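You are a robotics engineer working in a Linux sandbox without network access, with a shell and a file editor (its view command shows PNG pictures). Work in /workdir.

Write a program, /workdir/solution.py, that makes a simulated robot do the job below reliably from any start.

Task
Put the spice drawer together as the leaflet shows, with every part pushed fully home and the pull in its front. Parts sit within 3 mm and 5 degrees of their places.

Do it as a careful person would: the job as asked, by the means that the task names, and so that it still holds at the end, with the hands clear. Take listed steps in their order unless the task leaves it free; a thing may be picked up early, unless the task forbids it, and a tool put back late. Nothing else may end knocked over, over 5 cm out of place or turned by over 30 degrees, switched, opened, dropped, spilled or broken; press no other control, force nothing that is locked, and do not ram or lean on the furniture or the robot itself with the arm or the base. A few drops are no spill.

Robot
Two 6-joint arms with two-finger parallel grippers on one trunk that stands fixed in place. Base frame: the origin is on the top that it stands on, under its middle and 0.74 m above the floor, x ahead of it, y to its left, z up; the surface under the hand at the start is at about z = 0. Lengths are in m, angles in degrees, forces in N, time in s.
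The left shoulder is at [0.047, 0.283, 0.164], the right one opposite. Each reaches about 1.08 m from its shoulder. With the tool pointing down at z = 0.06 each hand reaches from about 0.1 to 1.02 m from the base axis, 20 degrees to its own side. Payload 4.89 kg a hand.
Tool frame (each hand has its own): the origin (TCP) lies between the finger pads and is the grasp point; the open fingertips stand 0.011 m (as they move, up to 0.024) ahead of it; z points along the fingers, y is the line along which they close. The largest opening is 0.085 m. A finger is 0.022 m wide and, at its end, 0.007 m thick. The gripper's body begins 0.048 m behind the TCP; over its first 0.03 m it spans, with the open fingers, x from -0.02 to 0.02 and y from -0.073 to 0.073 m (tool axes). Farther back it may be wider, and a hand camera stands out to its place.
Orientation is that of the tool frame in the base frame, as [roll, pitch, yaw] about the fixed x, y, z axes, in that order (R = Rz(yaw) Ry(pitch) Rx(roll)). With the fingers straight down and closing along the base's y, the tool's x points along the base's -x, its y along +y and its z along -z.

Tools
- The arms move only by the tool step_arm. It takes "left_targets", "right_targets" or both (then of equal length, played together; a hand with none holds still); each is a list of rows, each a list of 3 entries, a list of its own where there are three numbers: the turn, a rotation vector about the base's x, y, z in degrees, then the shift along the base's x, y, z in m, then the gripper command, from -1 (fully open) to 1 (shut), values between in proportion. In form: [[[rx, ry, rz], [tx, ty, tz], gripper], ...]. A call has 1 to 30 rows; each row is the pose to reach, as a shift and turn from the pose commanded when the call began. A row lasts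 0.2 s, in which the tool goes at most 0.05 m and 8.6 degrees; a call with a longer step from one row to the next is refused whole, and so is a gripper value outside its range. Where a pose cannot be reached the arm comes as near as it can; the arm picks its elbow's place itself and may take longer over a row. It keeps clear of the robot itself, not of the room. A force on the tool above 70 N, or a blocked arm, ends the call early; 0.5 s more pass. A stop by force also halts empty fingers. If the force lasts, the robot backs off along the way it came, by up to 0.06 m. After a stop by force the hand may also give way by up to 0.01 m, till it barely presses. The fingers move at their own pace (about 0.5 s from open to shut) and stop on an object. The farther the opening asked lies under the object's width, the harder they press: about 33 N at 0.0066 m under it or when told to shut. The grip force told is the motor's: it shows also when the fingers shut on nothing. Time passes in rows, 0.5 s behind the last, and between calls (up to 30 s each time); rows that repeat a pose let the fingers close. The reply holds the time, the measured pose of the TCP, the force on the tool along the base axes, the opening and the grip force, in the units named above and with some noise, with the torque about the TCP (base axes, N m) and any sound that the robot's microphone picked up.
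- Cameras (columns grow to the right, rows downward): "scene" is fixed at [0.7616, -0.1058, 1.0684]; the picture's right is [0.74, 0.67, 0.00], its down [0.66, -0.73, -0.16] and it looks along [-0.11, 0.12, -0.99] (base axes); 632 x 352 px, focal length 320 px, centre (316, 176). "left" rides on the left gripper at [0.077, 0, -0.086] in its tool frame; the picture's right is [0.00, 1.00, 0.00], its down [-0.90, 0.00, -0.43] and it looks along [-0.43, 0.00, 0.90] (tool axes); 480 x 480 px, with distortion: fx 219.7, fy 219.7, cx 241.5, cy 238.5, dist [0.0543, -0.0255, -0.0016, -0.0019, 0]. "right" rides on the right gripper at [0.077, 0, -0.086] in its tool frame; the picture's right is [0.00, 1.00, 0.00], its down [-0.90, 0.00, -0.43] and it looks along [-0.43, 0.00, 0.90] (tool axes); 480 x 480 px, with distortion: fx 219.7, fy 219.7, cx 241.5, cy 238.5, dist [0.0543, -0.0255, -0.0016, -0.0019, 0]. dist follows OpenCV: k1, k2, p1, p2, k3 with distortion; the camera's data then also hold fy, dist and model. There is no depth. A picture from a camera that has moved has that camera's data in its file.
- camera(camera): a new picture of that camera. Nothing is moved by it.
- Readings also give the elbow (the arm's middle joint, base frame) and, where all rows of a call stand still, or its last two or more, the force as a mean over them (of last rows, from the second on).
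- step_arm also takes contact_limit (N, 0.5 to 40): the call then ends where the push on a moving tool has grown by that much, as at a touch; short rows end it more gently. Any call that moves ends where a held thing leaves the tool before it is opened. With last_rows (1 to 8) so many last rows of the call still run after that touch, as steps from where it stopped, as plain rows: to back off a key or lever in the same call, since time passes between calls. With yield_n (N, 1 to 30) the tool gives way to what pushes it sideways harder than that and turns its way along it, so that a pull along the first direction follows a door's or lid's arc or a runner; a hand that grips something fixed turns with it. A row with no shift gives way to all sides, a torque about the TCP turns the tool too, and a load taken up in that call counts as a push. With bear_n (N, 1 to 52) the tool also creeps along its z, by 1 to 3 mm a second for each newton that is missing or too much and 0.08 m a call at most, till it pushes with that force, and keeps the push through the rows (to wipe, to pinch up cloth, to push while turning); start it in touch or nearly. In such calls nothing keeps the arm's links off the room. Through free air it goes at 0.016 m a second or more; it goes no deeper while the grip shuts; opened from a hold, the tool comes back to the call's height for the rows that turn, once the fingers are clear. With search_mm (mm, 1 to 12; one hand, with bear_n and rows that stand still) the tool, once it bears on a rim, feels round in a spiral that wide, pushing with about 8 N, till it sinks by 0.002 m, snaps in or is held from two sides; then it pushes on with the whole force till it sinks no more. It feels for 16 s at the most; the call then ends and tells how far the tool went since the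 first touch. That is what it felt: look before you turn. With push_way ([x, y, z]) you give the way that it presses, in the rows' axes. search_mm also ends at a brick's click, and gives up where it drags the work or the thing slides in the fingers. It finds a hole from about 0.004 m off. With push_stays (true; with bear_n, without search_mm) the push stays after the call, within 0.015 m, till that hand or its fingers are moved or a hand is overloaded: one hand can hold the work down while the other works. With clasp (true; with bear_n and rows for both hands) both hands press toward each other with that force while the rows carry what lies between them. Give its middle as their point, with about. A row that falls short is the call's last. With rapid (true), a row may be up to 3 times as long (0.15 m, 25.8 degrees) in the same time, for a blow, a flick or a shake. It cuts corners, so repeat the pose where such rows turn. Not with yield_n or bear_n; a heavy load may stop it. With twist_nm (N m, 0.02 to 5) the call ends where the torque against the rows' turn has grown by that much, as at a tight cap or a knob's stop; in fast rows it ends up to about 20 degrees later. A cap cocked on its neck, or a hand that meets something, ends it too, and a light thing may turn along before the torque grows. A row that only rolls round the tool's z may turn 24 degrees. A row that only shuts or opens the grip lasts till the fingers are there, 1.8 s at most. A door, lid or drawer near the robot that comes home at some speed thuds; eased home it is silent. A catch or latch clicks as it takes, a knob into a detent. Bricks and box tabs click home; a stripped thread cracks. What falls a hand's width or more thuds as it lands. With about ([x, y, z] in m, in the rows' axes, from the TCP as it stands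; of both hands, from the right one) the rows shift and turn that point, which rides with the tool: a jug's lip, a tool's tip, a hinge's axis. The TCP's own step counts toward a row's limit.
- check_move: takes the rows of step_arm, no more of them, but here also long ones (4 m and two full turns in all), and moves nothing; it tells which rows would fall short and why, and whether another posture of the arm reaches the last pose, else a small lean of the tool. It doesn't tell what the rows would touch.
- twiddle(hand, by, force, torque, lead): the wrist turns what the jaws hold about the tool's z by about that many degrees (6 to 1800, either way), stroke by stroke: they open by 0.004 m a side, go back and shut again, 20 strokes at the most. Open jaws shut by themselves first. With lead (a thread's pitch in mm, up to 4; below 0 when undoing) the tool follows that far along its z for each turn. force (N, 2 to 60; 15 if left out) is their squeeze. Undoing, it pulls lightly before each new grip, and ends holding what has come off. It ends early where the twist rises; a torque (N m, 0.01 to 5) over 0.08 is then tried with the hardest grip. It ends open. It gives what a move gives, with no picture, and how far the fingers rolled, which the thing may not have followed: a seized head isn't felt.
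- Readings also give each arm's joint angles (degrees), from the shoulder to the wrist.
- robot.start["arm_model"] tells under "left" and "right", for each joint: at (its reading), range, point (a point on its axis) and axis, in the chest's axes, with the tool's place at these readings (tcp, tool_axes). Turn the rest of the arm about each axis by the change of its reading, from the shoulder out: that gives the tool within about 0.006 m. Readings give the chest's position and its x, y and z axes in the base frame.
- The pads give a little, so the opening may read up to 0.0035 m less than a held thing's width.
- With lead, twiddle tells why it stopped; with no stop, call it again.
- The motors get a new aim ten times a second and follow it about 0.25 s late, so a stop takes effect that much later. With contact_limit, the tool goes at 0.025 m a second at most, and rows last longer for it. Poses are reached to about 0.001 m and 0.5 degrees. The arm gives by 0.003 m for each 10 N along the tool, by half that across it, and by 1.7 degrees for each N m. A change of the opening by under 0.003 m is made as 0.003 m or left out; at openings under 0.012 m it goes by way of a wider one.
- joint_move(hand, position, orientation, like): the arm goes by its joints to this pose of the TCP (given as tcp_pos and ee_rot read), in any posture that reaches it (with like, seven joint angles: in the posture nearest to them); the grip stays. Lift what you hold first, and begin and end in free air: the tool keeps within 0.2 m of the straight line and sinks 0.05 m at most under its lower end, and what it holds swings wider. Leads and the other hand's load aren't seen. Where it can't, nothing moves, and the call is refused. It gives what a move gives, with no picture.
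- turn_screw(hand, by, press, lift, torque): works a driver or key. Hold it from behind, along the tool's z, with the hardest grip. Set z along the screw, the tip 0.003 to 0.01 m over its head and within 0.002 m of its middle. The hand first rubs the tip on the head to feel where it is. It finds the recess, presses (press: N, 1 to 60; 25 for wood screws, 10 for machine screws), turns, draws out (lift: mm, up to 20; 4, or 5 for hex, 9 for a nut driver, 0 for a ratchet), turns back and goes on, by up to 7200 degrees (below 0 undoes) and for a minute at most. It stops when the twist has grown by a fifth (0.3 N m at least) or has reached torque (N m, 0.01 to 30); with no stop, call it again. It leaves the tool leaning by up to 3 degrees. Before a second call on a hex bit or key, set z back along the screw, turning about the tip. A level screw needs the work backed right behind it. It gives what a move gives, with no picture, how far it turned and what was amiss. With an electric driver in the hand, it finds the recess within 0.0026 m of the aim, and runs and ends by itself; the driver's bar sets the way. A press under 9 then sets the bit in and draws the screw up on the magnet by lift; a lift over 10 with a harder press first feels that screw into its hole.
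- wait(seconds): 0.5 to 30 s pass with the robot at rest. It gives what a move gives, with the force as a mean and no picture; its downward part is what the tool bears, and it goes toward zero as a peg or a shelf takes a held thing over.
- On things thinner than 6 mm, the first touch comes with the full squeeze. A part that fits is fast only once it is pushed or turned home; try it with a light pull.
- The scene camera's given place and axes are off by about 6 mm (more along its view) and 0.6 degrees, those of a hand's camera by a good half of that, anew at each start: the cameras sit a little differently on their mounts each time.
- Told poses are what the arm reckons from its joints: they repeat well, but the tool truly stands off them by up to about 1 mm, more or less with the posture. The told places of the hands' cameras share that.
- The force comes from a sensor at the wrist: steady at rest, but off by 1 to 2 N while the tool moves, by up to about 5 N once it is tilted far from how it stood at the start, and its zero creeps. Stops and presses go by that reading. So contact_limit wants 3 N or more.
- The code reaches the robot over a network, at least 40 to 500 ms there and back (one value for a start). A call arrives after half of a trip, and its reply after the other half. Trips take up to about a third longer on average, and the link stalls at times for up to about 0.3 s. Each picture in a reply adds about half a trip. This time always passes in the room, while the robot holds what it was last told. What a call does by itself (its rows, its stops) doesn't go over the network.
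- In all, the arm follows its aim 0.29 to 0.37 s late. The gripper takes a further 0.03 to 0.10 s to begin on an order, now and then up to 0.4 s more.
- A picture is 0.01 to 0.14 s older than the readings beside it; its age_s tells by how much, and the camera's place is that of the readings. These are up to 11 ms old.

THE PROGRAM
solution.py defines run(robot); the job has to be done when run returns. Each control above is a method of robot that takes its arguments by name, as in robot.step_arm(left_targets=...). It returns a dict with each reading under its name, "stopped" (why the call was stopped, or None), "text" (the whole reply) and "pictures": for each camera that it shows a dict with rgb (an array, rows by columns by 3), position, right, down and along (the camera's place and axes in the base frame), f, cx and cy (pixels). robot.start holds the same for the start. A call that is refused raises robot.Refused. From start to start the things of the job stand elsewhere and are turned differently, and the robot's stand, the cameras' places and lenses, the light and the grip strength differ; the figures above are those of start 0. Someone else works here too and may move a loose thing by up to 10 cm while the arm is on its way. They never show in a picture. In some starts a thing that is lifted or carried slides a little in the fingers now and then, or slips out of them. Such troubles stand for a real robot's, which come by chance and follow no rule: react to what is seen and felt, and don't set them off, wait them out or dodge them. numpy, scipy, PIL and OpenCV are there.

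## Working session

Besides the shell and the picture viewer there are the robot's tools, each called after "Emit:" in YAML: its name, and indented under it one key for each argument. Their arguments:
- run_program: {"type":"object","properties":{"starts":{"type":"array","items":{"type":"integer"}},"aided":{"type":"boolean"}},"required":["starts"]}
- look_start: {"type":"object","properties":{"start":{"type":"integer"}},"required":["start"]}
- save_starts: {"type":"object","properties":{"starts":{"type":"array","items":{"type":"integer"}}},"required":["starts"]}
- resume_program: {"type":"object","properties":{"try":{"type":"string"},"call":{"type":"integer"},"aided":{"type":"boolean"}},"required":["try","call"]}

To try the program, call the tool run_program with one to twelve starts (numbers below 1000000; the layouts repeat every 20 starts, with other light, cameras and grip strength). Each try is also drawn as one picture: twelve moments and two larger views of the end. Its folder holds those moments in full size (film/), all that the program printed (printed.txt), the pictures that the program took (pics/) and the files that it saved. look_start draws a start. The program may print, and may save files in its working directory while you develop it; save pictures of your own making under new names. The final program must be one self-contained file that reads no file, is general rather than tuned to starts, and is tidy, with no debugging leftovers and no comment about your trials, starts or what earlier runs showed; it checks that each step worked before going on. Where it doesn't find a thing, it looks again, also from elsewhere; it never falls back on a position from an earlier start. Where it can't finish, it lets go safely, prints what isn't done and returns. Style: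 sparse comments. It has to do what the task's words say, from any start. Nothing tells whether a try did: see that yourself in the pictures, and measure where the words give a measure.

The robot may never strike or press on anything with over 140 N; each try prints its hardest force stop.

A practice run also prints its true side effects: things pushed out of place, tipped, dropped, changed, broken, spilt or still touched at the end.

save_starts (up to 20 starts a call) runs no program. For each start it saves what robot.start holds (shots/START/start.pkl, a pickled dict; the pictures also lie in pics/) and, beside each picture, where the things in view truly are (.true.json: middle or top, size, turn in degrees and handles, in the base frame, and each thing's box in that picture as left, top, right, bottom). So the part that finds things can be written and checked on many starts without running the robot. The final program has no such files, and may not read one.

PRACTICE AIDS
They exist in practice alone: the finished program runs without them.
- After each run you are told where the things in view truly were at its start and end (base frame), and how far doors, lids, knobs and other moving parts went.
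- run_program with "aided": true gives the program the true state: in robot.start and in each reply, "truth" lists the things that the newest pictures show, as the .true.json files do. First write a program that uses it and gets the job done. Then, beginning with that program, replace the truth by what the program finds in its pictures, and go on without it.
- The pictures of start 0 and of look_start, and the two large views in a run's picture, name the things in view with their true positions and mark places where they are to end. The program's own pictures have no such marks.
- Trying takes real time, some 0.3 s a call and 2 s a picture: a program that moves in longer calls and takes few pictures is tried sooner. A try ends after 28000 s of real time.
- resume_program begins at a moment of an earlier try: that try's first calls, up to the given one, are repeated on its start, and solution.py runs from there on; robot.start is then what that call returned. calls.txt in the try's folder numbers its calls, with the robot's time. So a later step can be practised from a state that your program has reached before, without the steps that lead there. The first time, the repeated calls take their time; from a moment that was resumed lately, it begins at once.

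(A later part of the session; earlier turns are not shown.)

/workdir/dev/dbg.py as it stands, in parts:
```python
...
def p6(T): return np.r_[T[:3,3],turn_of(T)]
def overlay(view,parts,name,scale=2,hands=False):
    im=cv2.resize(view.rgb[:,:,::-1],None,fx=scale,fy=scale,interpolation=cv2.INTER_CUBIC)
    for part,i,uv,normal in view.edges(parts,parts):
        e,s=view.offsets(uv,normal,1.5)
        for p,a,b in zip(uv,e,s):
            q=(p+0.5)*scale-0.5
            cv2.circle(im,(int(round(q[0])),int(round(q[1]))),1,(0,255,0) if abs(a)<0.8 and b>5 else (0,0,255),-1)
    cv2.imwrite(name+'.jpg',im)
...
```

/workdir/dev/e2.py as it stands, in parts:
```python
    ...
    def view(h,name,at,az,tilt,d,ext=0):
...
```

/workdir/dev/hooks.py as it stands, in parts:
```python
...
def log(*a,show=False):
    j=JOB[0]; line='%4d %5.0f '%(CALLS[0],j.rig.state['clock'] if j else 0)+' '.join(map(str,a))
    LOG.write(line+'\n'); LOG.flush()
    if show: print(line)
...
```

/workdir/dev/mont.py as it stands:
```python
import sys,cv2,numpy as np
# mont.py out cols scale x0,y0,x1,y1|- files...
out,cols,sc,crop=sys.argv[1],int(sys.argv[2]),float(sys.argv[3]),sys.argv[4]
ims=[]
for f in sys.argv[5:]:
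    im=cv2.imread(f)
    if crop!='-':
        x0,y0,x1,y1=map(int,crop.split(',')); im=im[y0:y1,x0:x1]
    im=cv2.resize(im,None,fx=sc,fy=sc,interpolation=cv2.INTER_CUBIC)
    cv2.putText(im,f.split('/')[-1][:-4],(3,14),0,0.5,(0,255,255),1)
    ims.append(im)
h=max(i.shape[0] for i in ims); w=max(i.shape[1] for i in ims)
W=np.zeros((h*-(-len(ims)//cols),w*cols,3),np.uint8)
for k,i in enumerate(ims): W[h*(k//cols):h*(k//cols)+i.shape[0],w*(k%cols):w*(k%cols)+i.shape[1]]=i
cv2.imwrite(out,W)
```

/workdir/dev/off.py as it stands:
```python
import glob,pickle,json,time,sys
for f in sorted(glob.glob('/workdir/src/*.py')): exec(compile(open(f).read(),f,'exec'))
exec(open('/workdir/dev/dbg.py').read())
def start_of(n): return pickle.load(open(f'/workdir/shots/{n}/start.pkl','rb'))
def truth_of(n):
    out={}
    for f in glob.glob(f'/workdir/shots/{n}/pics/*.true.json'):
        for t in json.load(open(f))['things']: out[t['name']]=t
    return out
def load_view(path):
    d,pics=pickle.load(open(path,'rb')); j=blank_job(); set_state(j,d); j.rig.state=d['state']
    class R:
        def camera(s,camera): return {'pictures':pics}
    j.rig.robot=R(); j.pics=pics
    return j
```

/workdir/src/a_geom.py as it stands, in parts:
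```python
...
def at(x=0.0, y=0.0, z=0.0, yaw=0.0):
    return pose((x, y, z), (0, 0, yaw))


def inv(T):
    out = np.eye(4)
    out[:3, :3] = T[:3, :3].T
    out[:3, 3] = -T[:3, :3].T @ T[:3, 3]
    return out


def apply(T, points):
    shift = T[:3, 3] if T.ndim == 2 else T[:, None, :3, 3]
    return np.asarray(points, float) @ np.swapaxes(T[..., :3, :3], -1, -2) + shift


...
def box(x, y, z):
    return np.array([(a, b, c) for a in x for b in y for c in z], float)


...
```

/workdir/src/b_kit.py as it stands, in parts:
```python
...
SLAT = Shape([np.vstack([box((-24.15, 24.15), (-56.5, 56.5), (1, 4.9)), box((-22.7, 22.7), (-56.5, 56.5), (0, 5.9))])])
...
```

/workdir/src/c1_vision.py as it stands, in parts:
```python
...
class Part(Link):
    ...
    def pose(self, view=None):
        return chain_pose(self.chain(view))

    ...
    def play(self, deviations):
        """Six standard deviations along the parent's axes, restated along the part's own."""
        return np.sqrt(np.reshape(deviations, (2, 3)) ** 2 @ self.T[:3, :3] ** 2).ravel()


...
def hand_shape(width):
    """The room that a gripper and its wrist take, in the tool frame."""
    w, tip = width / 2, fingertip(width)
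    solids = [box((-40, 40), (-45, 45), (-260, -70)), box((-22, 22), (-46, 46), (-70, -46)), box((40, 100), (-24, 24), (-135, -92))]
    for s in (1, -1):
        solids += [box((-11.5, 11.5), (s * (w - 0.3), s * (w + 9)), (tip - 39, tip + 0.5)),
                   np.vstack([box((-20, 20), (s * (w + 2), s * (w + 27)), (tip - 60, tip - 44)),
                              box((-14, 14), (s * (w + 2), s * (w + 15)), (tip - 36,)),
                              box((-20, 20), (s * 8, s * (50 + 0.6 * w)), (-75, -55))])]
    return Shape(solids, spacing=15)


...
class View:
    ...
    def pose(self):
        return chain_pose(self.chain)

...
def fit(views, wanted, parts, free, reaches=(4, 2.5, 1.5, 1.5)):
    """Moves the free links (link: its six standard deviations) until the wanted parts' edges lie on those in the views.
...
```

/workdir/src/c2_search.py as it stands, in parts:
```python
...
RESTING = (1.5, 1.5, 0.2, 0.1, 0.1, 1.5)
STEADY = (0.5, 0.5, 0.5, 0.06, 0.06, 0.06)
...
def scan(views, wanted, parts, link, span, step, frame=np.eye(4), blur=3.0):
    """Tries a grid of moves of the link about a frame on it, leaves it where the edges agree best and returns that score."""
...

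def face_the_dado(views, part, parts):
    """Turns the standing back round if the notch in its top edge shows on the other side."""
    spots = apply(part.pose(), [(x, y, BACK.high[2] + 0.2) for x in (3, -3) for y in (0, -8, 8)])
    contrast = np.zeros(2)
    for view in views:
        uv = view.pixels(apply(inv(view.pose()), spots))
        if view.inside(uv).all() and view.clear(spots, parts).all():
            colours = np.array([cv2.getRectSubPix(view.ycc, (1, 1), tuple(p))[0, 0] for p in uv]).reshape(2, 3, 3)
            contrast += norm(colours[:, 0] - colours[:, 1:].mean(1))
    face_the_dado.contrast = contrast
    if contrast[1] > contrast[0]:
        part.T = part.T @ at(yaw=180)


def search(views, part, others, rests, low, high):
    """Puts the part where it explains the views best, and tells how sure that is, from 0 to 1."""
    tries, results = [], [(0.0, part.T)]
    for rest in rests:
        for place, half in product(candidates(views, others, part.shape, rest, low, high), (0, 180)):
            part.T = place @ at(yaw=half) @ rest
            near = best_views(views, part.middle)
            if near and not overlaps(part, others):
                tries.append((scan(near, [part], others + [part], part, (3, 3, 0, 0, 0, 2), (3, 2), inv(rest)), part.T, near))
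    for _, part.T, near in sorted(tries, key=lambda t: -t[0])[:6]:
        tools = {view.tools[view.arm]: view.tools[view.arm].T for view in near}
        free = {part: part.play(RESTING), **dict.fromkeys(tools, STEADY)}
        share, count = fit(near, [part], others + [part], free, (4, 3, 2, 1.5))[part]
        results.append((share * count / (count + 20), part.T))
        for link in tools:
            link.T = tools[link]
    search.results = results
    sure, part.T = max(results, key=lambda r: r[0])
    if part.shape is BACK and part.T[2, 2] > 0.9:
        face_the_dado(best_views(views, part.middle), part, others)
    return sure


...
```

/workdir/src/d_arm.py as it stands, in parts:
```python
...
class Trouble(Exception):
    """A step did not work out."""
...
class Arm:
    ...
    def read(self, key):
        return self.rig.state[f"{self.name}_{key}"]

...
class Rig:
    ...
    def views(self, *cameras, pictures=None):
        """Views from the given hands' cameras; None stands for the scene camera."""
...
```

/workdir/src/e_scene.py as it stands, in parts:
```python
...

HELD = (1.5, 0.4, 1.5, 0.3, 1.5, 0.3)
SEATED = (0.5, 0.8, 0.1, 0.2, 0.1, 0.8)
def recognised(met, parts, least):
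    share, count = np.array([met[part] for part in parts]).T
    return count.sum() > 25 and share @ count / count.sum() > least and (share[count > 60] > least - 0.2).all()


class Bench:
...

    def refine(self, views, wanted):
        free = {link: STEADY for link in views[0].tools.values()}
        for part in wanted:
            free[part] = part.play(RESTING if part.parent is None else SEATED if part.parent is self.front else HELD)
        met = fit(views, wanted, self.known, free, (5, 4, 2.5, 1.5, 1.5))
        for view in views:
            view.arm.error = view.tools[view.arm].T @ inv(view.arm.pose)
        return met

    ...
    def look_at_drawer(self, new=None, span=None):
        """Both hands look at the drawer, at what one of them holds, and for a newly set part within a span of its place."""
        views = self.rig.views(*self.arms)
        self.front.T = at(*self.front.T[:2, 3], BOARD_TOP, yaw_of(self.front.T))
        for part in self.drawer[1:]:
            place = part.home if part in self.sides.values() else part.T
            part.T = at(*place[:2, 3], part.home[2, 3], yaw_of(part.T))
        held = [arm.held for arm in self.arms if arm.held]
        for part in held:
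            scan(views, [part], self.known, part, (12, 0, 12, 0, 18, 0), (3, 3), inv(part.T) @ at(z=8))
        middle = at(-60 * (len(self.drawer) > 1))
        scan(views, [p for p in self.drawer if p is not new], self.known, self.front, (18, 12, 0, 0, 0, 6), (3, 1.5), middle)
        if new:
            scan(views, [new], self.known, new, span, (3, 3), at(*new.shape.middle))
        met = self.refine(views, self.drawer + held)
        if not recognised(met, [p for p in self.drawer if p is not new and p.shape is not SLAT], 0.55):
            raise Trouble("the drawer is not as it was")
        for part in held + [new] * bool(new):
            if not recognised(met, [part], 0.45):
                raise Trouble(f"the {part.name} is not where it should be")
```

```bash
cd /workdir && cat > dev/l.py <<'E'
import sys,re
# l.py log from to
a,b=int(sys.argv[2]),int(sys.argv[3])
for l in open(sys.argv[1]+'/log.txt'):
    n=int(l[:4])
    if a<=n<=b:
        l=re.sub(r'\[\s+','[',l.rstrip()); l=re.sub(r'\s+',' ',l).replace("{'contact_limit': ","c").replace('}','').replace("('in hand', array(","hand").replace('))','').replace(' ]',']')
        if len(sys.argv)>4 and not re.search(sys.argv[4],l): continue
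        l=re.sub(r' lag \[[^\]]*\]','',l) if 'LAG' not in sys.argv else l
        print(l[:230])
E
python3 dev/l.py runs/015_start2 60 150
```

```text
 60 117 r 5 c5 at [568.1 -62.1 101.] F [0.3 0. -0.1] M [0.01 0.01 0.] w 10.0 part [0.09 -0.34 50. 0.07 -0.15 0.13]
 61 121 r 15 c5 at [567.9 -62. 53.9] F [0.1 -0.1 0.1] M [0.02 -0.01 0.] w 10.0 part [-0.14 -0.13 2.9 0.07 -0.15 0.13]
 62 123 r 4 at [568. -62. 51.1] F [-1.2 -0.5 5.8] M [-0.03 0.06 0.01] w 10.0 part [-0.11 -0.2 0.03 -0.03 -0.05 0.13]
 63 124 r 1 at [568. -62. 51.2] F [-0.1 -0.2 1.3] M [0.02 0. 0.01] w 10.0 part [-0.11 -0.12 0.13 0.07 -0.05 0.13]
 64 125 r 1 at [568. -62. 51.1] F [-0.2 0. 1.1] M [-0.01 -0.03 0.] w 20.0
 65 126 r 5 at [567.5 -62.2 111.3] F [0. -0.4 -0.7] M [0.06 -0.01 -0.02] w 20.0
 67 126 look 15 front 0.95/413 | right side 0.92/631 | left side 0.96/507
 67 126 front [63.83 -0.06 9. -0.02 -0.03 -0.02]
 67 126 right side [0.02 0.23 -0.03 0.07 -0. 0.16]
 67 126 left side [-0.05 -0.31 -0.04 -0.26 0. 0.15]
 67 126 SAVED s067
 67 126 INSTALL first slat
 68 130 r 12 at [519.4 -219.9 479.8] F [0.1 -0.4 0.] M [0.06 0.01 0.] w 20.0
 69 131 l 1 at [650.9 9.1 116.8] F [0.3 0.9 0.8] M [-0.03 0.03 -0.06] w 26.0
 70 135 l 12 at [483.9 52.4 104.9] F [-0.2 -0.4 -0.2] M [0.06 -0.03 0.] w 26.0
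 71 137 l 9 c6 at [484.1 51.3 65.3] F [-0.1 -0.4 -0.1] M [0.07 0. 0.01] w 26.0
 72 138 l 1 at [484.1 51.3 65.3] F [0.1 -0.4 -0.3] M [0.07 0.01 -0.01] w 10.0
 73 139 l 1 at [484.1 51.3 65.3] F [-0.1 -0.6 -0.6] M [0.09 -0.02 0.01] w 26.0
 74 141 l 4 at [484. 51. 134.8] F [-0.2 -0.1 -0.6] M [0.03 -0.02 0.] w 26.0
 75 142 r 1 at [519.6 -219.7 479.7] F [0.5 -0.3 0.1] M [0.06 0.06 -0.01] w 0.0
 76 146 r 15 at [628.9 -81.3 138.7] F [1.2 0.8 -3.1] M [0.17 0.22 0.13] w 0.0
 78 146 look 16 front 0.89/311 | right side 0.92/599 | left side 0.91/478
 78 146 front [64.44 -0.02 8.98 0.04 -0.08 0.1]
 78 146 right side [0.21 0.4 -0.01 0. -0.03 -0.06]
 78 146 left side [-0.26 -0.25 -0.03 -0.13 -0.02 0.04]
 79 150 l 12 at [519.7 219.8 480.] F [-0.4 -0.5 -0.3] M [0.08 -0.04 0.] w 26.0
 80 151 r 1 at [628.9 -81.3 138.7] F [1.1 0.8 -2.8] M [0.15 0.2 0.13] w 26.0
 81 153 r 9 at [485.2 -64.4 104.9] F [0.6 0.6 0.4] M [-0.1 0.08 0.] w 26.0
 82 156 r 9 c6 at [485.3 -64.2 64.3] F [0.7 -0.5 0.5] M [0.06 0.09 0.] w 26.0
 83 157 r 1 at [485.3 -64.1 64.5] F [0.8 0.3 1.] M [0.04 0.1 0.05] w 10.0
 84 158 r 1 at [485.5 -64.1 63.3] F [0.4 -0.1 1.] M [0.02 0.04 0.] w 26.0
 85 160 r 4 at [484.7 -64.4 133.9] F [0.1 0.3 -0.2] M [-0.03 0.02 -0.02] w 26.0
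 86 161 l 1 at [520. 220.5 480.2] F [-0.3 -0.3 -1.1] M [0.05 -0.03 0.] w 0.0
 87 164 l 15 at [630. 68.8 138.4] F [0.7 1. 0.3] M [-0.09 0.1 -0.09] w 0.0
 89 164 look 17 front 0.90/315 | right side 0.96/480 | left side 0.98/605
 89 164 front [63.65 -1.33 8.98 -0.1 -0.02 -0.11]
 89 164 right side [-0. 0.37 -0.01 0.06 -0.01 -0.22]
 89 164 left side [0.05 -0.27 0.01 -0.37 0.03 0.66]
 90 168 l 12 at [520.3 220.1 479.5] F [0.2 -0.2 -0.5] M [0.03 0.03 -0.01] w 0.0
 91 170 r 1 at [484.8 -64.3 133.7] F [0.3 0.1 -0.1] M [-0.01 0.04 -0.02] w 72.1
 92 174 r 18 at [541. -306.4 91.7] F [0. 0.2 -0.3] M [-0.02 0. 0.01] w 72.1
 93 174 look 18 first slat 0.98/135
 93 174 first slat [-9.62 -300.48 17.8 -0.03 0.11 177.95]
 94 175 r 1 at [538.7 -306.3 80.4] F [0.3 -0.8 -0.1] M [0.13 0.04 0.] w 72.1
 95 178 r 10 c6 at [538.4 -306.6 36.1] F [0.7 0.1 1.] M [0. 0.08 0.01] w 72.1
 96 180 r 1 at [538.5 -306.6 36.4] F [0. 0.1 1.] M [-0.02 0. -0.01] w 48.0
 97 181 r 2 at [538.7 -306.7 51.7] F [0.5 0.4 -0.8] M [-0.07 0.07 -0.01] w 48.0 part [-39.38 -299.42 18.41 0. -0.05 178.07]
 98 187 r 30 at [402.4 -6.9 42.7] F [0. -0.5 0.5] M [0.06 0. 0.] w 48.0 part [-176.02 -1.5 9.21 0.04 -0.31 0.07]
 99 191 l 15 at [503.4 94.5 109.] F [0.4 1.2 0.5] M [-0.1 0.05 -0.08] w 0.0
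 101 191 look 19 front 0.86/52 | right side 0.96/185 | left side 0.86/470 | first slat 0.77/212
 101 191 front [64.4 -0.63 8.98 0.04 -0.06 -0.02]
 101 191 right side [0.05 0.56 0.04 -0.26 0.01 -0.22]
 101 191 left side [-0. -0.31 -0.06 -0.12 -0.01 0.66]
 101 191 first slat hand[2.1 , -0.37, 2.06, 0.06, 1.37, -0.05]
 102 194 r 7 c6 at [412.7 -3.1 35.] F [0.4 -0.1 -0.1] M [0.01 0.04 0.] w 48.0 part [-170.05 -0.94 0.48 -0.16 0.72 0.14]
 103 196 r 6 c6 at [424.2 -3.1 34.9] F [-0.1 -0.5 -0.5] M [0.08 0.01 0.01] w 48.0 part [-158.55 -0.93 0.34 -0.06 0.72 0.15]
 105 196 look 20 front 0.84/41 | right side 0.75/189 | left side 0.86/368 | first slat 0.70/206
 105 196 front [72.23 -0.88 8.98 0.01 -0.08 -0.2]
 105 196 right side [0.07 0.54 0.02 -0.22 0.01 -0.1]
 105 196 left side [0.1 -0.37 -0.04 -0.1 -0.03 0.73]
 105 196 first slat hand[2.68, -0.53, 2.63, 0. , 2.35, -0.14]
 106 198 r 4 c6 at [420.7 -3.4 34.5] F [0.4 -0.1 -0.2] M [0.03 0.06 0.] w 48.0 part [-169.5 -1.78 -0.73 -0.04 -0.36 0.54]
 107 200 r 6 c6 at [431. -3.3 34.5] F [0.1 0. -0.1] M [0.01 0.02 0.01] w 48.0 part [-159.17 -1.66 -0.77 -0.04 -0.46 0.53]
 109 200 look 21 front 0.85/37 | right side 0.76/190 | left side 0.85/364 | first slat 0.85/195
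 109 200 front [75.4 -1.7 9.02 0.04 -0.11 -1.55]
 109 200 right side [0.11 0.53 0.03 -0.19 0.02 0.96]
 109 200 left side [-0.41 -0.09 -0.06 -0.18 -0.06 0.95]
 109 200 first slat hand[0.38, -1.1 , 0.04, 0.05, 0.59, 0.14]
 110 204 r 11 c6 at [455. -3.2 33.4] F [-0.7 0.7 0.2] M [-0.09 0.02 0.01] w 48.0 part [-137.98 -3.01 0.75 0.27 0.64 -0.38]
 112 204 look 22 front 0.93/6 | right side 0.65/160 | left side 0.86/231 | first slat 0.87/165
 112 204 front [95.31 -9.92 9.04 0. -0.11 -3.84]
 112 204 right side [-0.22 0.41 0.01 -0.13 -0.02 0.3]
 112 204 left side [0.19 -0.7 -0.02 -0.14 -0.03 0.41]
 112 204 first slat hand[0.51, -1.3 , -0.32, -0.01, 1.16, 0.14]
 113 207 r 9 c6 at [474.9 -3.1 32.2] F [-0.5 -1. 2.6] M [-0.07 -0.03 -0.03] w 48.0 part [-137.73 -1.3 -0.09 -0.41 -0.48 0.23]
 115 207 look 23 front 0.58/3 | right side 0.47/182 | left side 0.81/184 | first slat 0.80/147
 115 207 front [99.28 -11.76 9.02 -0.01 -0.11 -3.81]
 115 207 right side [-0.24 0.41 0.01 -0.14 -0.03 -0.43]
 115 207 left side [0.16 -0.45 -0.02 -0.16 -0.02 0.09]
 115 207 first slat hand[-0.18, -1.43, -0.86, -0.01, 0.54, 0.34]
 116 209 r 1 at [474.9 -3.1 32.2] F [0. -0.7 0.5] M [0.09 0. 0.] w 58.8
 117 210 r 3 at [439. -2. 52.1] F [0. -1. -0.2] M [0.17 -0.01 -0.01] w 58.8
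 118 212 r 1 at [439.4 -1.8 52.1] F [-0.7 -0.4 -0.2] M [0.05 -0.1 -0.02] w 0.0
 119 213 r 4 c5 at [439.2 -2. 35.] F [0.5 0.3 0.] M [-0.04 0.07 0.01] w 0.0
 120 220 r 30 c8 at [584.1 -11.1 35.7] F [-1. -0.7 -1.3] M [0.09 -0.15 0.] w 0.0
 121 221 r 2 c8 at [589.3 -11.3 35.8] F [-0.8 -0.6 0.2] M [0.12 -0.02 -0.02] w 0.0
 122 224 r 9 at [529.1 -8. 121.3] F [-0.3 0.8 0.6] M [-0.11 -0.06 -0.01] w 0.0
 124 224 look 24 front 0.96/230 | right side 0.91/304 | left side 0.94/592 | first slat 0.57/84
 124 224 front [109.96 -12.71 9.01 0.01 -0.05 -4.29]
 124 224 right side [0.02 0.37 0. -0.08 -0.05 -0.12]
 124 224 left side [0.13 -0.03 -0. -0.16 0.02 0.77]
 124 224 first slat [1.19 -0.05 0.01 -0.01 0.01 0.06]
 124 224 SAVED s124
 124 224 INSTALL second slat
 125 228 l 12 at [519.7 219.9 479.6] F [-0.3 -0.3 -0.7] M [0.06 -0.03 0.] w 0.0
 126 229 r 1 at [529.3 -7.9 122.] F [-0.2 0.2 0.1] M [-0.03 -0.03 -0.01] w 26.0
 127 233 r 17 at [526.9 -66.9 104.8] F [0.3 -0.1 0.9] M [0. 0.03 0.] w 26.0
 128 235 r 9 c6 at [528. -63.6 64.3] F [-0.3 -0.2 -0.6] M [0.05 -0.04 0.] w 26.0
 129 236 r 1 at [528. -63.6 64.5] F [-0.3 -0.3 0.] M [0. -0.05 -0.07] w 10.0
 130 238 r 1 at [528. -63.6 64.4] F [-0.4 -0.1 -0.3] M [0.02 -0.07 0.01] w 26.0
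 131 239 r 4 at [527.5 -63.9 134.8] F [0.4 -0.4 -0.4] M [0.05 0.06 -0.02] w 26.0
 132 240 l 1 at [519.8 219.9 479.7] F [-0.5 -0.5 -0.8] M [0.09 -0.06 -0.01] w 0.0
 133 244 l 15 at [680.9 54.8 138.7] F [0.3 0.6 0.3] M [-0.07 0.05 -0.06] w 0.0
 135 244 look 25 front 0.94/272 | right side 0.97/478 | left side 0.95/595 | first slat 0.46/80
 135 244 front [109.73 -12.73 9.04 -0.07 -0. -4.4]
 135 244 right side [0. 0.18 0. 0.01 -0.02 -0.02]
 135 244 left side [0.01 -0.08 -0.01 -0.22 0.04 -0.1]
 135 244 first slat [1.08 -0.05 0.01 0.02 0. -1.17]
 136 248 l 13 at [519.6 220.4 479.8] F [-0.4 -0.7 -0.1] M [0.09 -0.05 0.] w 0.0
 137 249 r 1 at [527.6 -63.9 134.6] F [0.1 -0.8 -0.2] M [0.11 0. -0.01] w 26.0
 138 251 r 6 at [526.2 -65.7 104.7] F [0.2 -0.2 -0.5] M [0.01 0.02 0.] w 26.0
 139 253 r 9 c6 at [527. -65.6 64.5] F [-0.4 0.2 -0.2] M [-0.03 -0.07 0.] w 26.0
 140 254 r 1 at [526.9 -65.5 64.8] F [-0.1 0.6 -0.2] M [0.01 -0.1 0.07] w 10.0
 141 256 r 1 at [526.9 -65.6 64.7] F [-0.6 0.1 0.2] M [-0.02 -0.08 0.] w 26.0
 142 257 r 4 at [527.1 -66.4 134.9] F [0.2 -0.7 0.1] M [0.1 0.02 -0.02] w 26.0
 143 258 l 1 at [519.7 220.3 479.8] F [-0.5 -0.5 -0.2] M [0.07 -0.05 0.] w 0.0
 144 262 l 15 at [680.8 54.7 139.] F [0.6 0.7 0.9] M [-0.02 0.07 -0.08] w 0.0
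 146 262 look 26 front 0.95/286 | right side 0.97/480 | left side 0.98/598 | first slat 0.65/102
 146 262 front [109.57 -12.95 9.03 -0.07 -0. -4.41]
 146 262 right side [-0. 0.42 -0. 0.03 -0.01 -0.06]
 146 262 left side [0.09 -0.55 0.01 -0.27 0.04 0.53]
 146 262 first slat [0.97 -0.05 0. 0.04 0.01 -1.81]
 147 266 l 13 at [519.9 219.8 479.4] F [-0.8 -0.6 0.4] M [0.09 -0.09 0.] w 0.0
 148 267 r 1 at [527.2 -66.4 134.7] F [-0.1 -0.6 0.] M [0.08 -0.02 -0.02] w 72.4
 149 271 r 17 at [456.4 -306.1 92.2] F [-0.3 -0.4 0.2] M [0.05 -0.05 0.01] w 72.4
 150 271 look 27 second slat 0.96/135
 150 271 second slat [-94.74 -300.19 17.72 0.15 -0.11 -177.04]
```

```bash
cd /workdir && python3 dev/l.py runs/015_start2 151 250 'look|front|slat|back|part|TROUBLE|c8' | grep -v 'side \[' | cut -c1-170 | tail -75; python3 dev/mont.py /tmp/m.png 2 0.75 - runs/015_start2/v020_left.jpg runs/015_start2/v020_right.jpg runs/015_start2/v022_left.jpg runs/015_start2/v022_right.jpg
```

```text
 162 293 front [110.55 -12.61 8.96 -0.02 -0.06 -4.21]
 162 293 first slat [0.63 -0.11 -0.01 -0.04 0.01 -1.28]
 162 293 second slat hand[-1.41, -1.46, 0.54, -0.11, 0.25, -0.13]
 163 296 r 10 c6 at [484.4 -5.7 33.5] F [0.4 -0.4 0.5] M [0.06 0.03 -0.01] w 48.0 part [-95.29 -0.44 1.04 0.58 -0.47 0.19] stopped in row 8 (right hand): the force on the
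 165 296 look 30 front 0.82/30 | right side 0.91/159 | left side 0.86/302 | first slat 0.46/67 | second slat 0.86/187
 165 296 front [110.45 -12.68 9. -0.08 -0.1 -4.14]
 165 296 first slat [0.69 -0.11 -0. -0.07 0. -0.29]
 165 296 second slat hand[-1.26, -1.48, 0.55, -0.09, 0.58, -0.12]
 170 307 r 22 c8 at [551.2 -8.7 35.8] F [-1.6 0. 0.1] M [0.03 -0.16 0.] w 0.0
 173 310 look 31 front 0.90/239 | right side 0.85/330 | left side 0.92/600 | first slat 0.00/0 | second slat 0.62/137
 173 310 front [121.55 -14.25 9.04 -0.02 -0.02 -4.42]
 173 310 first slat [0.69 -0.11 0. 0. 0. -0.29]
 173 310 second slat [0.56 -0. 0.01 -0.03 0.01 0.15]
 173 310 INSTALL third slat
 177 321 look 32 third slat 0.98/135
 177 321 third slat [75.31 -300.38 17.78 0.03 -0.12 -178.11]
 181 328 r 2 at [623.4 -305.3 51.9] F [0.1 -0.5 0.] M [0.09 0. -0.02] w 48.0 part [105.29 -289.05 19.47 0. -0.1 -173.69]
 182 334 r 28 at [461.5 -5.2 42.1] F [0.2 -0.1 0.7] M [0.01 0.02 0.01] w 48.0 part [-78.6 -1.37 8.73 -0.13 -0.31 0.21]
 185 338 look 33 front 0.76/30 | right side 0.93/157 | left side 0.84/410 | first slat 0.00/0 | second slat 0.97/74 | third slat 0.77/204
 185 338 front [121.81 -13.74 8.94 -0.02 -0.07 -4.46]
 185 338 first slat [0.69 -0.11 0. 0. 0. -0.29]
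 185 338 second slat [0.98 0. -0.01 0.04 -0.01 0.14]
 185 338 third slat hand[-1.73, -0.37, -0.24, 0.07, 0.3 , -0.08]
 186 341 r 7 c6 at [469.6 -4.2 31.4] F [0. -0.6 -0.3] M [0.07 -0.01 0.01] w 48.0 part [-74.12 -1.06 -0.27 -0.07 0.23 -0.03]
 187 343 r 6 c6 at [480.1 -4.7 32.3] F [0.3 -0.6 1.4] M [-0.09 0.01 -0.02] w 48.0 part [-63.61 -0.82 0.58 -0.27 0.23 -0.03]
 189 343 look 34 front 0.78/23 | right side 0.79/153 | left side 0.84/338 | first slat 0.00/0 | second slat 0.49/81 | third slat 0.75/184
 189 343 front [124.25 -13.43 8.99 -0.06 -0.09 -3.7]
 189 343 first slat [0.69 -0.11 0. 0. 0. -0.29]
 189 343 second slat [0.62 -0. -0.01 -0.02 -0. 0.76]
 189 343 third slat hand[-0.34, -0.77, 1.39, 0.03, -0.79, -0.08]
 190 346 r 10 c6 at [503.5 -4.8 33.7] F [0.2 -0.4 -0.1] M [0.05 -0.01 -0.02] w 48.0 part [-42.63 1.59 0.16 0.1 0.66 -0.43]
 192 346 look 35 front 0.78/22 | right side 0.78/155 | left side 0.82/264 | first slat 0.00/0 | second slat 0.91/80 | third slat 0.76/164
 192 346 front [124.11 -13.18 9.04 -0.07 0.01 -3.72]
 192 346 first slat [0.69 -0.11 0. 0. 0. -0.29]
 192 346 second slat [0.49 -0. -0.02 0.02 0.01 0.64]
 192 346 third slat hand[-1.97, -1.21, -0.61, 0.07, -1.36, 0.02]
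 197 356 r 12 c8 at [516.3 -6.8 34.9] F [-1.8 -0.2 0.6] M [0.05 -0.06 0.] w 0.0
 200 358 look 36 front 0.92/145 | right side 0.86/373 | left side 0.92/591 | first slat 0.00/0 | second slat 0.72/81 | third slat 0.99/81
 200 358 front [134.16 -15.17 9.07 -0.02 -0.06 -3.97]
 200 358 first slat [0.69 -0.11 0. 0. 0. -0.29]
 200 358 second slat [-0.26 -0.01 -0.02 -0.01 0.01 0.81]
 200 358 third slat [0.68 -0. -0. 0. -0. 0.17]
 200 358 INSTALL back
 211 377 look 37 front 0.89/273 | right side 0.92/486 | left side 0.93/478 | first slat 0.00/0 | second slat 0.17/34 | third slat 0.99/49
 211 377 front [133.9 -14.93 9.06 0.02 -0.07 -3.78]
 211 377 first slat [0.69 -0.11 0. 0. 0. -0.29]
 211 377 second slat [-0.31 -0.01 -0. 0. 0. 0.81]
 211 377 third slat [0.44 -0. -0. 0. -0. -0.11]
 222 396 look 38 front 0.92/287 | right side 0.97/478 | left side 0.99/490 | first slat 0.00/7 | second slat 0.52/45 | third slat 0.88/56
 222 396 front [133.41 -16.35 9.07 -0.06 0.01 -3.77]
 222 396 first slat [0.68 -0.11 -0. 0. -0. -0.3]
 222 396 second slat [-0.39 -0.07 -0. -0.01 0. 0.84]
 222 396 third slat [0.73 -0. 0. -0.01 0. 0.09]
 226 406 look 39 back 0.99/181
 226 406 back [-109.98 289.51 9.1 0.01 -0. -0.07]
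 230 412 l 2 at [439.1 284.2 65.2] F [-0.1 0.3 -0.5] M [-0.04 0. 0.02] w 10.0 part [-103. 289.1 16.53 0.07 -0.01 3.71]
 231 415 l 12 at [523.9 -10.9 118.] F [-0.5 -0.1 -0.4] M [0.02 -0.06 0.01] w 10.0 part [0.08 -0.11 69.74 -0.02 0.09 -0.29]
 235 420 look 40 front 0.86/396 | right side 0.90/586 | left side 0.89/451 | first slat 0.98/22 | second slat 0.77/81 | third slat 0.99/36 | back 0.84/206
 235 420 front [133.83 -16.18 9.11 -0.04 -0.05 -3.67]
 235 420 first slat [0.25 -0.11 -0.01 -0.01 -0. -0.07]
 235 420 second slat [-1.13 -0.08 -0.01 0.01 0. 0.36]
 235 420 third slat [-0.12 -0. 0.01 -0. -0. 0.09]
 235 420 back hand[-0.18, -0.09, -0.14, -0.39, -0.15, -0.27]
 236 423 l 7 at [524.2 -10.7 102.] F [-0.3 -0.3 -0.5] M [0.03 -0.01 0.02] w 10.0 part [0.13 0.76 53.56 -0.2 0.33 -0.33]
 237 425 l 5 c5 at [524.1 -10.7 96.7] F [0.1 0.1 -0.1] M [0. 0.02 0.02] w 10.0 part [-0.03 0.75 48.26 -0.2 0.43 -0.33]
 238 428 l 15 c5 at [524.3 -10.8 51.] F [0.2 0.1 0.2] M [-0.05 -0.02 0.03] w 10.0 part [0.31 0.62 2.56 -0.2 0.33 -0.33]
 239 430 l 4 at [524.7 -10.9 49.1] F [-2.6 1.4 6.9] M [0.06 -0.11 0.04] w 10.0 part [0.72 0.68 0.66 -0. 0.33 -0.33]
 240 431 l 1 at [524.8 -10.9 49.1] F [-1.3 0.8 3.2] M [0.03 -0.1 0.03] w 10.0 part [0.82 0.69 0.66 -0. 0.33 -0.33]
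 244 434 look 41 front 0.84/373 | right side 0.91/551 | left side 0.91/466 | first slat 0.99/42 | second slat 0.89/84 | third slat 0.58/22 | back 0.75/145
 244 434 front [134.09 -16.31 9.1 -0.04 -0.02 -3.91]
 244 434 first slat [0.18 -0.1 -0. 0.02 0. -0.38]
 244 434 second slat [-1.22 -0.13 -0.01 0.01 0. -0.11]
 244 434 third slat [-0.12 -0. 0. -0. -0. -0.08]
 244 434 back [-0.72 0.35 -3.67 0.03 -0.01 -0.29]
 244 434 TROUBLE the back is not home
```

View /tmp/m.png

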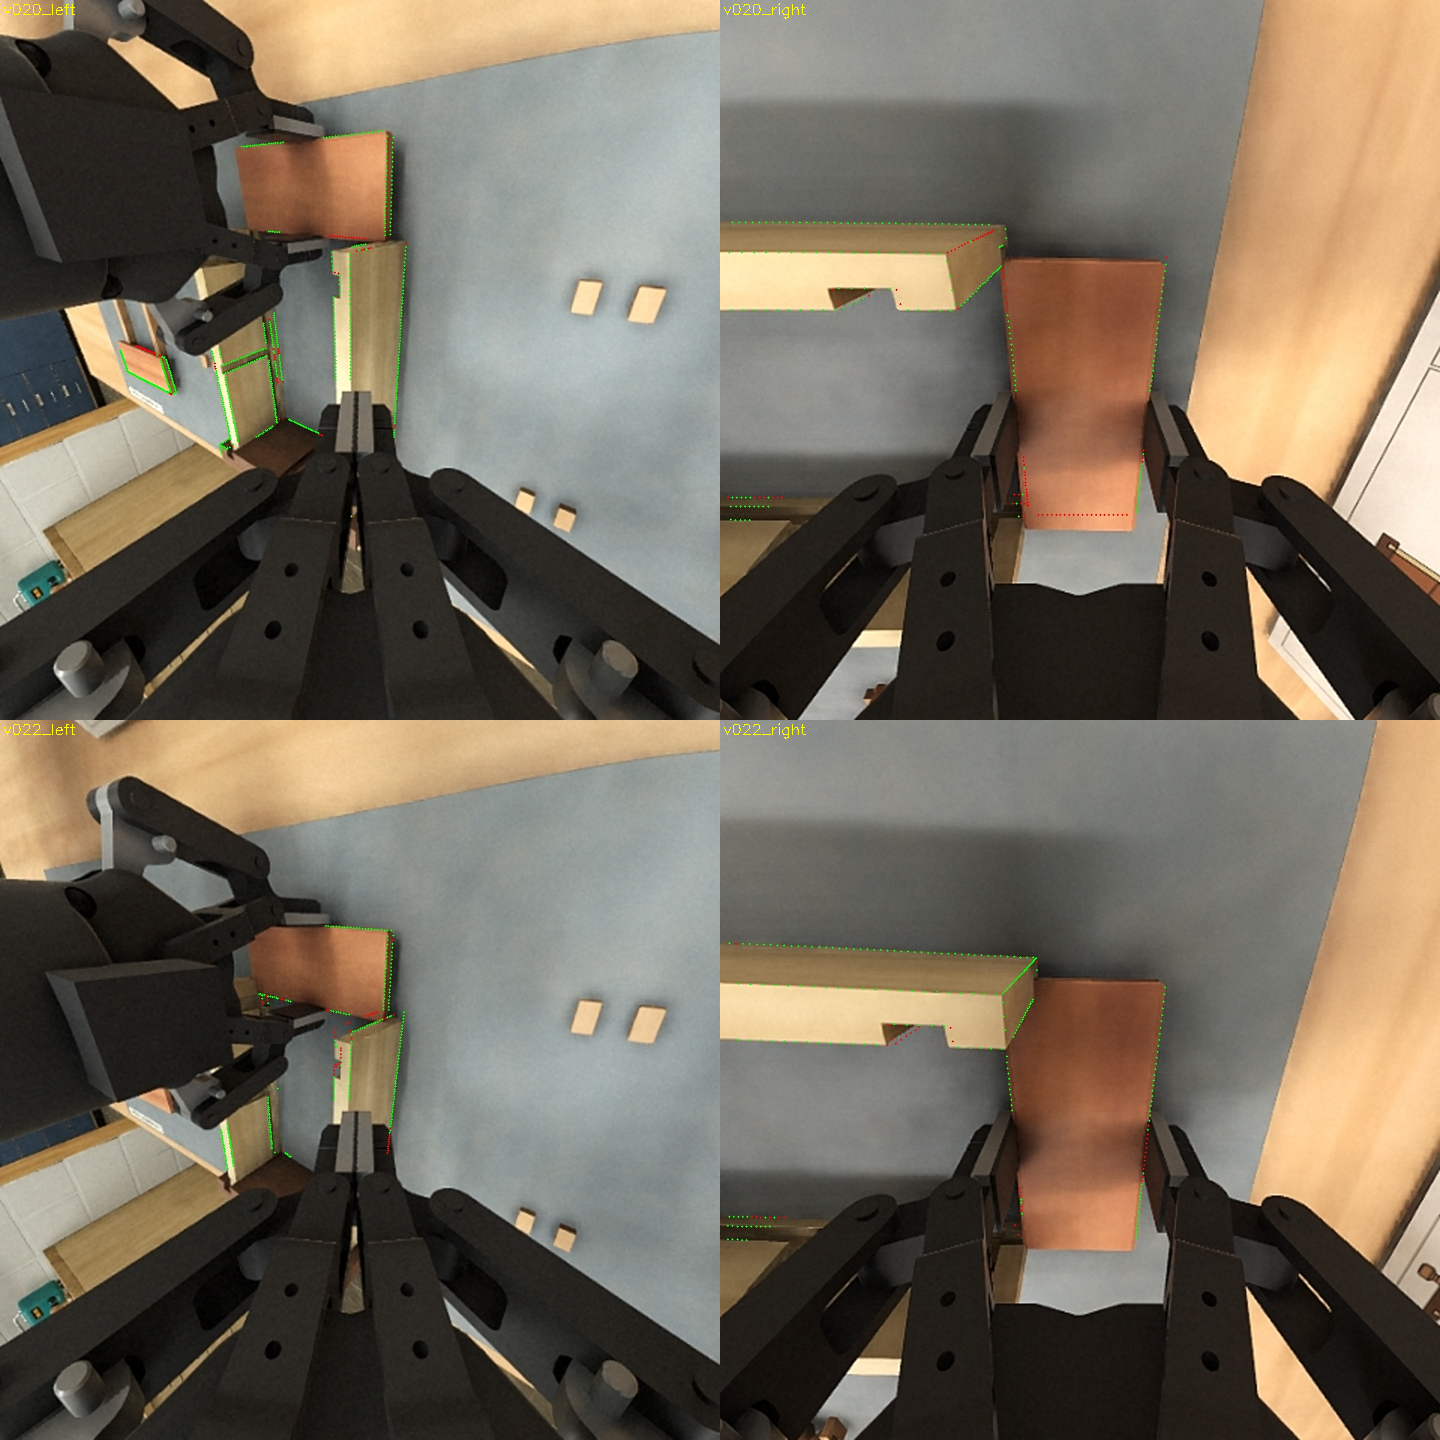

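```bash
cd /workdir && python3 - <<'E'
p='src/c1_vision.py'; s=open(p).read()
s=s.replace("box((-22, 22), (-46, 46), (-70, -46))","box((-20, 20), (-46, 46), (-70, -50))")
open(p,'w').write(s)
p='src/c2_search.py'; s=open(p).read()
s=s.replace("""        tools = {view.tools[view.arm]: view.tools[view.arm].T for view in near}
        free = {part: part.play(RESTING), **dict.fromkeys(tools, STEADY)}
        share, count = fit(near, [part], others + [part], free, (4, 3, 2, 1.5))[part]
        results.append((share * count / (count + 20), part.T))
        for link in tools:
            link.T = tools[link]
""","""        results.append((trial(near, part, others + [part], RESTING), part.T))
""")
s=s.replace("def face_the_dado(",'''def trial(views, part, parts, play, reaches=(4, 3, 2, 1.5)):
    """Fits the part alone and tells how well it then explains the views, from 0 to 1."""
    tools = {link: link.T for view in views for link in view.tools.values()}
    share, count = fit(views, [part], parts, {part: part.play(play), **dict.fromkeys(tools, STEADY)}, reaches)[part]
    for link in tools:
        link.T = tools[link]
    return share * count / (count + 20)


def track(views, part, parts, play, span, frame):
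    """Leaves the part where it should be, unless a scan finds a clearly better place within the span."""
    expected = part.T
    sure = trial(views, part, parts, np.minimum(play, 0.5), (2.5, 1.5, 1.5))
    part.T = expected
    scan(views, [part], parts, part, span, (3, 3), frame)
    other = trial(views, part, parts, play)
    track.info = (sure, other, p6(inv(expected) @ part.T))
    if other < sure + 0.06:
        part.T = expected


def face_the_dado(''')
open(p,'w').write(s)
p='src/e_scene.py'; s=open(p).read()
s=s.replace("""            scan(views, [part], self.known, part, (12, 0, 12, 0, 18, 0), (3, 3), inv(part.T) @ at(z=8))""",
"""            track(views, part, self.known, SLID, (12, 0, 12, 0, 18, 0), inv(part.T) @ at(z=8))""")
s=s.replace("""            scan(views, [new], self.known, new, span, (3, 3), at(*new.shape.middle))""",
"""            track(views, new, self.known, SLID, span, at(*new.shape.middle))""")
s=s.replace("HELD = (1.5, 0.4, 1.5, 0.3, 1.5, 0.3)","SLID = (1.5, 0.4, 1.5, 0.3, 1.5, 0.3)\nHELD = (0.4, 0.3, 0.4, 0.3, 0.4, 0.3)")
s=s.replace("met = fit(views, wanted, self.known, free, (5, 4, 2.5, 1.5, 1.5))","met = fit(views, wanted, self.known, free, (4, 3, 2, 1.5, 1.5))")
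open(p,'w').write(s)
E
cat > dev/t_held.py <<'E'
exec(open('/workdir/dev/off.py').read())
run=sys.argv[1]
for group in sys.argv[2:]:
    T0=None
    for n in group.split(','):
        j=load_view(f'{run}/v{int(n):03d}.pkl'); a=[a for a in j.arms if a.held][0]; p=a.held
        if T0 is None: T0=p.T
        p.T=T0; t0=time.time()
        try: j.look_at_drawer()
        except Trouble as e: print(e)
        print(n,p.name,'%.2f %.2f'%track.info[:2],track.info[2],'->',p6(p.T@inv(T0)),'err',a.error[:3,3]*0+apply(a.error,a.pose[:3,3])-a.pose[:3,3],'%.1fs'%(time.time()-t0))
        for v in j.rig.views(*j.arms): overlay(v,j.known,f'/tmp/h{n}_{v.arm.name}')
E
python3 dev/t_held.py runs/015_start2 10 14 19,20,21,22,23 28,29,30 33,34,35 40
```

```text
10 right side 0.52 0.90 [ 0.87  0.55 -0.16 -0.04 -0.11  0.14] -> [-0.5   0.57  0.68 -0.09 -0.12 -0.16] err [-0.   -0.04  0.98] 0.4s
14 left side 0.61 0.85 [-1.27 -0.22 -1.43  0.06  0.04 -0.11] -> [-0.03 -0.3   0.53  0.02  0.14  0.15] err [-0.91  0.01  0.16] 0.5s
19 first slat 0.61 0.69 [ 0.16  0.05  0.95 -0.29  0.21 -0.42] -> [-0.52 -0.55 -0.91 -0.46  0.47  0.53] err [-0.85 -2.51 -0.02] 0.5s
20 first slat 0.61 0.64 [ 0.31 -3.95 -3.76 -2.23  0.07 -0.11] -> [-0.59 -0.45 -0.42 -0.09  0.33  0.3 ] err [-1.12 -2.24  0.03] 0.5s
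21 first slat 0.62 0.67 [ 0.5  -3.17 -2.98 -1.81  0.01 -0.16] -> [-0.68 -0.37 -0.26 -0.03  0.26  0.38] err [-0.86 -2.77  0.03] 0.5s
22 first slat 0.41 0.64 [ 0.49  0.57 -0.85  1.56  0.03 -0.21] -> [-0.27 -0.67  1.02 -0.12 -1.26  0.32] err [-0.76 -1.99  0.03] 0.5s
23 first slat 0.46 0.53 [ 0.44  0.53 -0.85  1.05  0.01 -0.06] -> [-0.41 -0.67  0.94 -0.06 -0.93  0.28] err [-0.83 -2.08  0.32] 0.4s
28 second slat 0.68 0.64 [ 0.2   0.85 -0.01 -0.22  0.04 -0.04] -> [-0.8  -0.31 -0.1  -0.08  0.24 -0.03] err [-1.   -2.27 -0.11] 0.5s
29 second slat 0.69 0.70 [ 0.13  0.76  0.03 -0.17 -0.   -0.13] -> [-0.75 -0.28 -0.01 -0.02  0.14  0.09] err [-1.05 -1.98  0.18] 0.5s
30 second slat 0.67 0.56 [ 0.28  0.9  -0.68  0.32  0.01 -0.07] -> [-0.26 -0.28  0.02 -0.03 -0.07  0.14] err [-0.85 -2.28  0.29] 0.5s
33 third slat 0.59 0.71 [ 0.08  0.93  0.84 -0.34  0.09  0.28] -> [-1.46 -0.33 -0.61 -0.19  0.41 -0.44] err [-0.96 -2.41  0.31] 0.5s
34 third slat 0.61 0.67 [ 0.18  0.87  0.64 -0.08  0.13  0.21] -> [-1.17 -0.59 -0.51 -0.24  0.15 -0.33] err [-1.04 -2.3   0.3 ] 0.5s
35 third slat 0.49 0.52 [0.29 1.09 0.22 0.23 0.02 0.07] -> [-0.3  -0.22  0.05  0.02  0.19 -0.1 ] err [-0.89 -1.8   0.37] 0.5s
40 back 0.66 0.78 [-0.09  0.43  0.27  0.07 -0.24  0.26] -> [ 0.36 -0.5  -0.33 -0.32 -0.05 -0.1 ] err [0.85 0.02 0.46] 0.6s
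```

```bash
cd /workdir && python3 - <<'E'
p='src/e_scene.py'; s=open(p).read()
a=s.index("        held = [arm.held"); b=s.index("        for part in held + [new]")
s=s[:a]+"""        held, old = [arm.held for arm in self.arms if arm.held], [part for part in self.drawer if part is not new]
        scan(views, old, self.known, self.front, (18, 12, 0, 0, 0, 6), (3, 1.5), at(-60 * (len(self.drawer) > 1)))
        self.refine(views, old, (6, 5, 4, 2.5))
        for part in held:
            track(views, part, self.known, SLID, (12, 0, 12, 0, 18, 0), inv(part.T) @ at(z=8))
        if new:
            track(views, new, self.known, SLID, span, at(*new.shape.middle))
        met = self.refine(views, self.drawer + held, (3, 2, 1.5, 1.5))
        if not recognised(met, [part for part in old if part.shape is not SLAT], 0.55):
            raise Trouble("the drawer is not as it was")
"""+s[b:]
s=s.replace("def refine(self, views, wanted):","def refine(self, views, wanted, reaches=(4, 3, 2, 1.5, 1.5)):").replace("free, (4, 3, 2, 1.5, 1.5))","free, reaches)")
open(p,'w').write(s)
E
python3 dev/t_held.py runs/015_start2 10 14 19,20,21,22,23 28,29,30 33,34,35 40
```

```text
10 right side 0.86 0.91 [ 0.9   0.53 -0.77 -0.04 -0.11  0.12] -> [-0.23  0.46  0.45 -0.01 -0.09 -0.13] err [ 0.09 -0.09  0.89] 0.4s
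14 left side 0.89 0.89 [ 0.27 -0.24 -0.82  0.06  0.01 -0.11] -> [-0.02 -0.23  0.06  0.01 -0.01  0.13] err [-0.9   0.01  0.03] 0.5s
19 first slat 0.51 0.69 [ 0.21  0.58  0.83 -0.42  0.2  -0.4 ] -> [-0.88 -0.53 -0.74 -0.45  0.5   0.53] err [-0.86 -2.7   0.17] 0.5s
20 first slat 0.58 0.57 [ 0.22 -3.83 -4.2  -2.42  0.1  -0.08] -> [-0.66 -0.28 -0.31 -0.09  0.31  0.08] err [-1.14 -2.31  0.12] 0.5s
21 first slat 0.62 0.71 [ 0.19  0.81  0.64 -0.47  0.14 -0.44] -> [-1.23 -0.49 -0.5  -0.31  0.54  0.52] err [-0.9  -2.97  0.15] 0.5s
22 first slat 0.61 0.71 [ 0.47  0.8  -1.05  1.12  0.12 -0.17] -> [-0.59 -0.65  1.1  -0.2  -1.06  0.26] err [-0.73 -2.22  0.11] 0.5s
23 first slat 0.49 0.53 [ 0.46  0.85 -0.91  0.81  0.02 -0.08] -> [-0.51 -0.16 -0.05 -0.03  0.    0.04] err [-1.09 -2.05  0.33] 0.5s
28 second slat 0.51 0.66 [ 0.33  1.48 -0.42 -0.28  0.05 -0.  ] -> [-1.79 -0.57  0.49 -0.12  0.37 -0.08] err [-1.16 -2.64  0.69] 0.5s
29 second slat 0.51 0.70 [ 0.21  1.27 -0.32 -0.22 -0.01 -0.12] -> [-1.56 -0.38  0.45  0.02  0.27  0.28] err [-1.23 -2.27  0.77] 0.5s
30 second slat 0.52 0.66 [ 0.23  1.25 -0.43 -0.25  0.01 -0.1 ] -> [-1.66 -0.29  0.53  0.01  0.39  0.14] err [-0.88 -2.36  0.84] 0.5s
33 third slat 0.49 0.70 [ 0.19  1.59  0.36 -0.35  0.1   0.27] -> [-1.97 -0.4  -0.26 -0.22  0.43 -0.4 ] err [-1.03 -2.67  0.74] 0.6s
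34 third slat 0.59 0.63 [ 0.6   1.54 -2.47  2.85  0.05 -0.21] -> [-0.49 -0.4   0.4  -0.06  0.4  -0.12] err [-1.14 -2.34  0.36] 0.6s
35 third slat 0.46 0.55 [ 0.24  1.27  0.31 -0.02  0.02  0.05] -> [-1.43 -0.32 -0.31 -0.03  0.11 -0.08] err [-0.95 -2.08  0.52] 0.5s
40 back 0.64 0.76 [-0.27 -0.02  0.44 -0.42 -0.13  0.2 ] -> [ 0.27 -0.38 -0.42 -0.1  -0.39 -0.2 ] err [0.89 0.07 0.45] 0.7s
```

```bash
cd /workdir && python3 - <<'E'
import cv2,numpy as np
a=cv2.imread('/tmp/h33_left.jpg')[40:420,230:610]; b=cv2.imread('/tmp/h33_right.jpg')[320:740,290:670]; c=cv2.imread('runs/015_start2/v032_right.jpg')[220:640,290:670]
a=cv2.copyMakeBorder(a,0,40,0,0,0)
cv2.imwrite('/tmp/m.png',cv2.resize(np.hstack([a,b,c]),None,fx=1.4,fy=1.4,interpolation=cv2.INTER_CUBIC))
E
```

```text
(no output)
```

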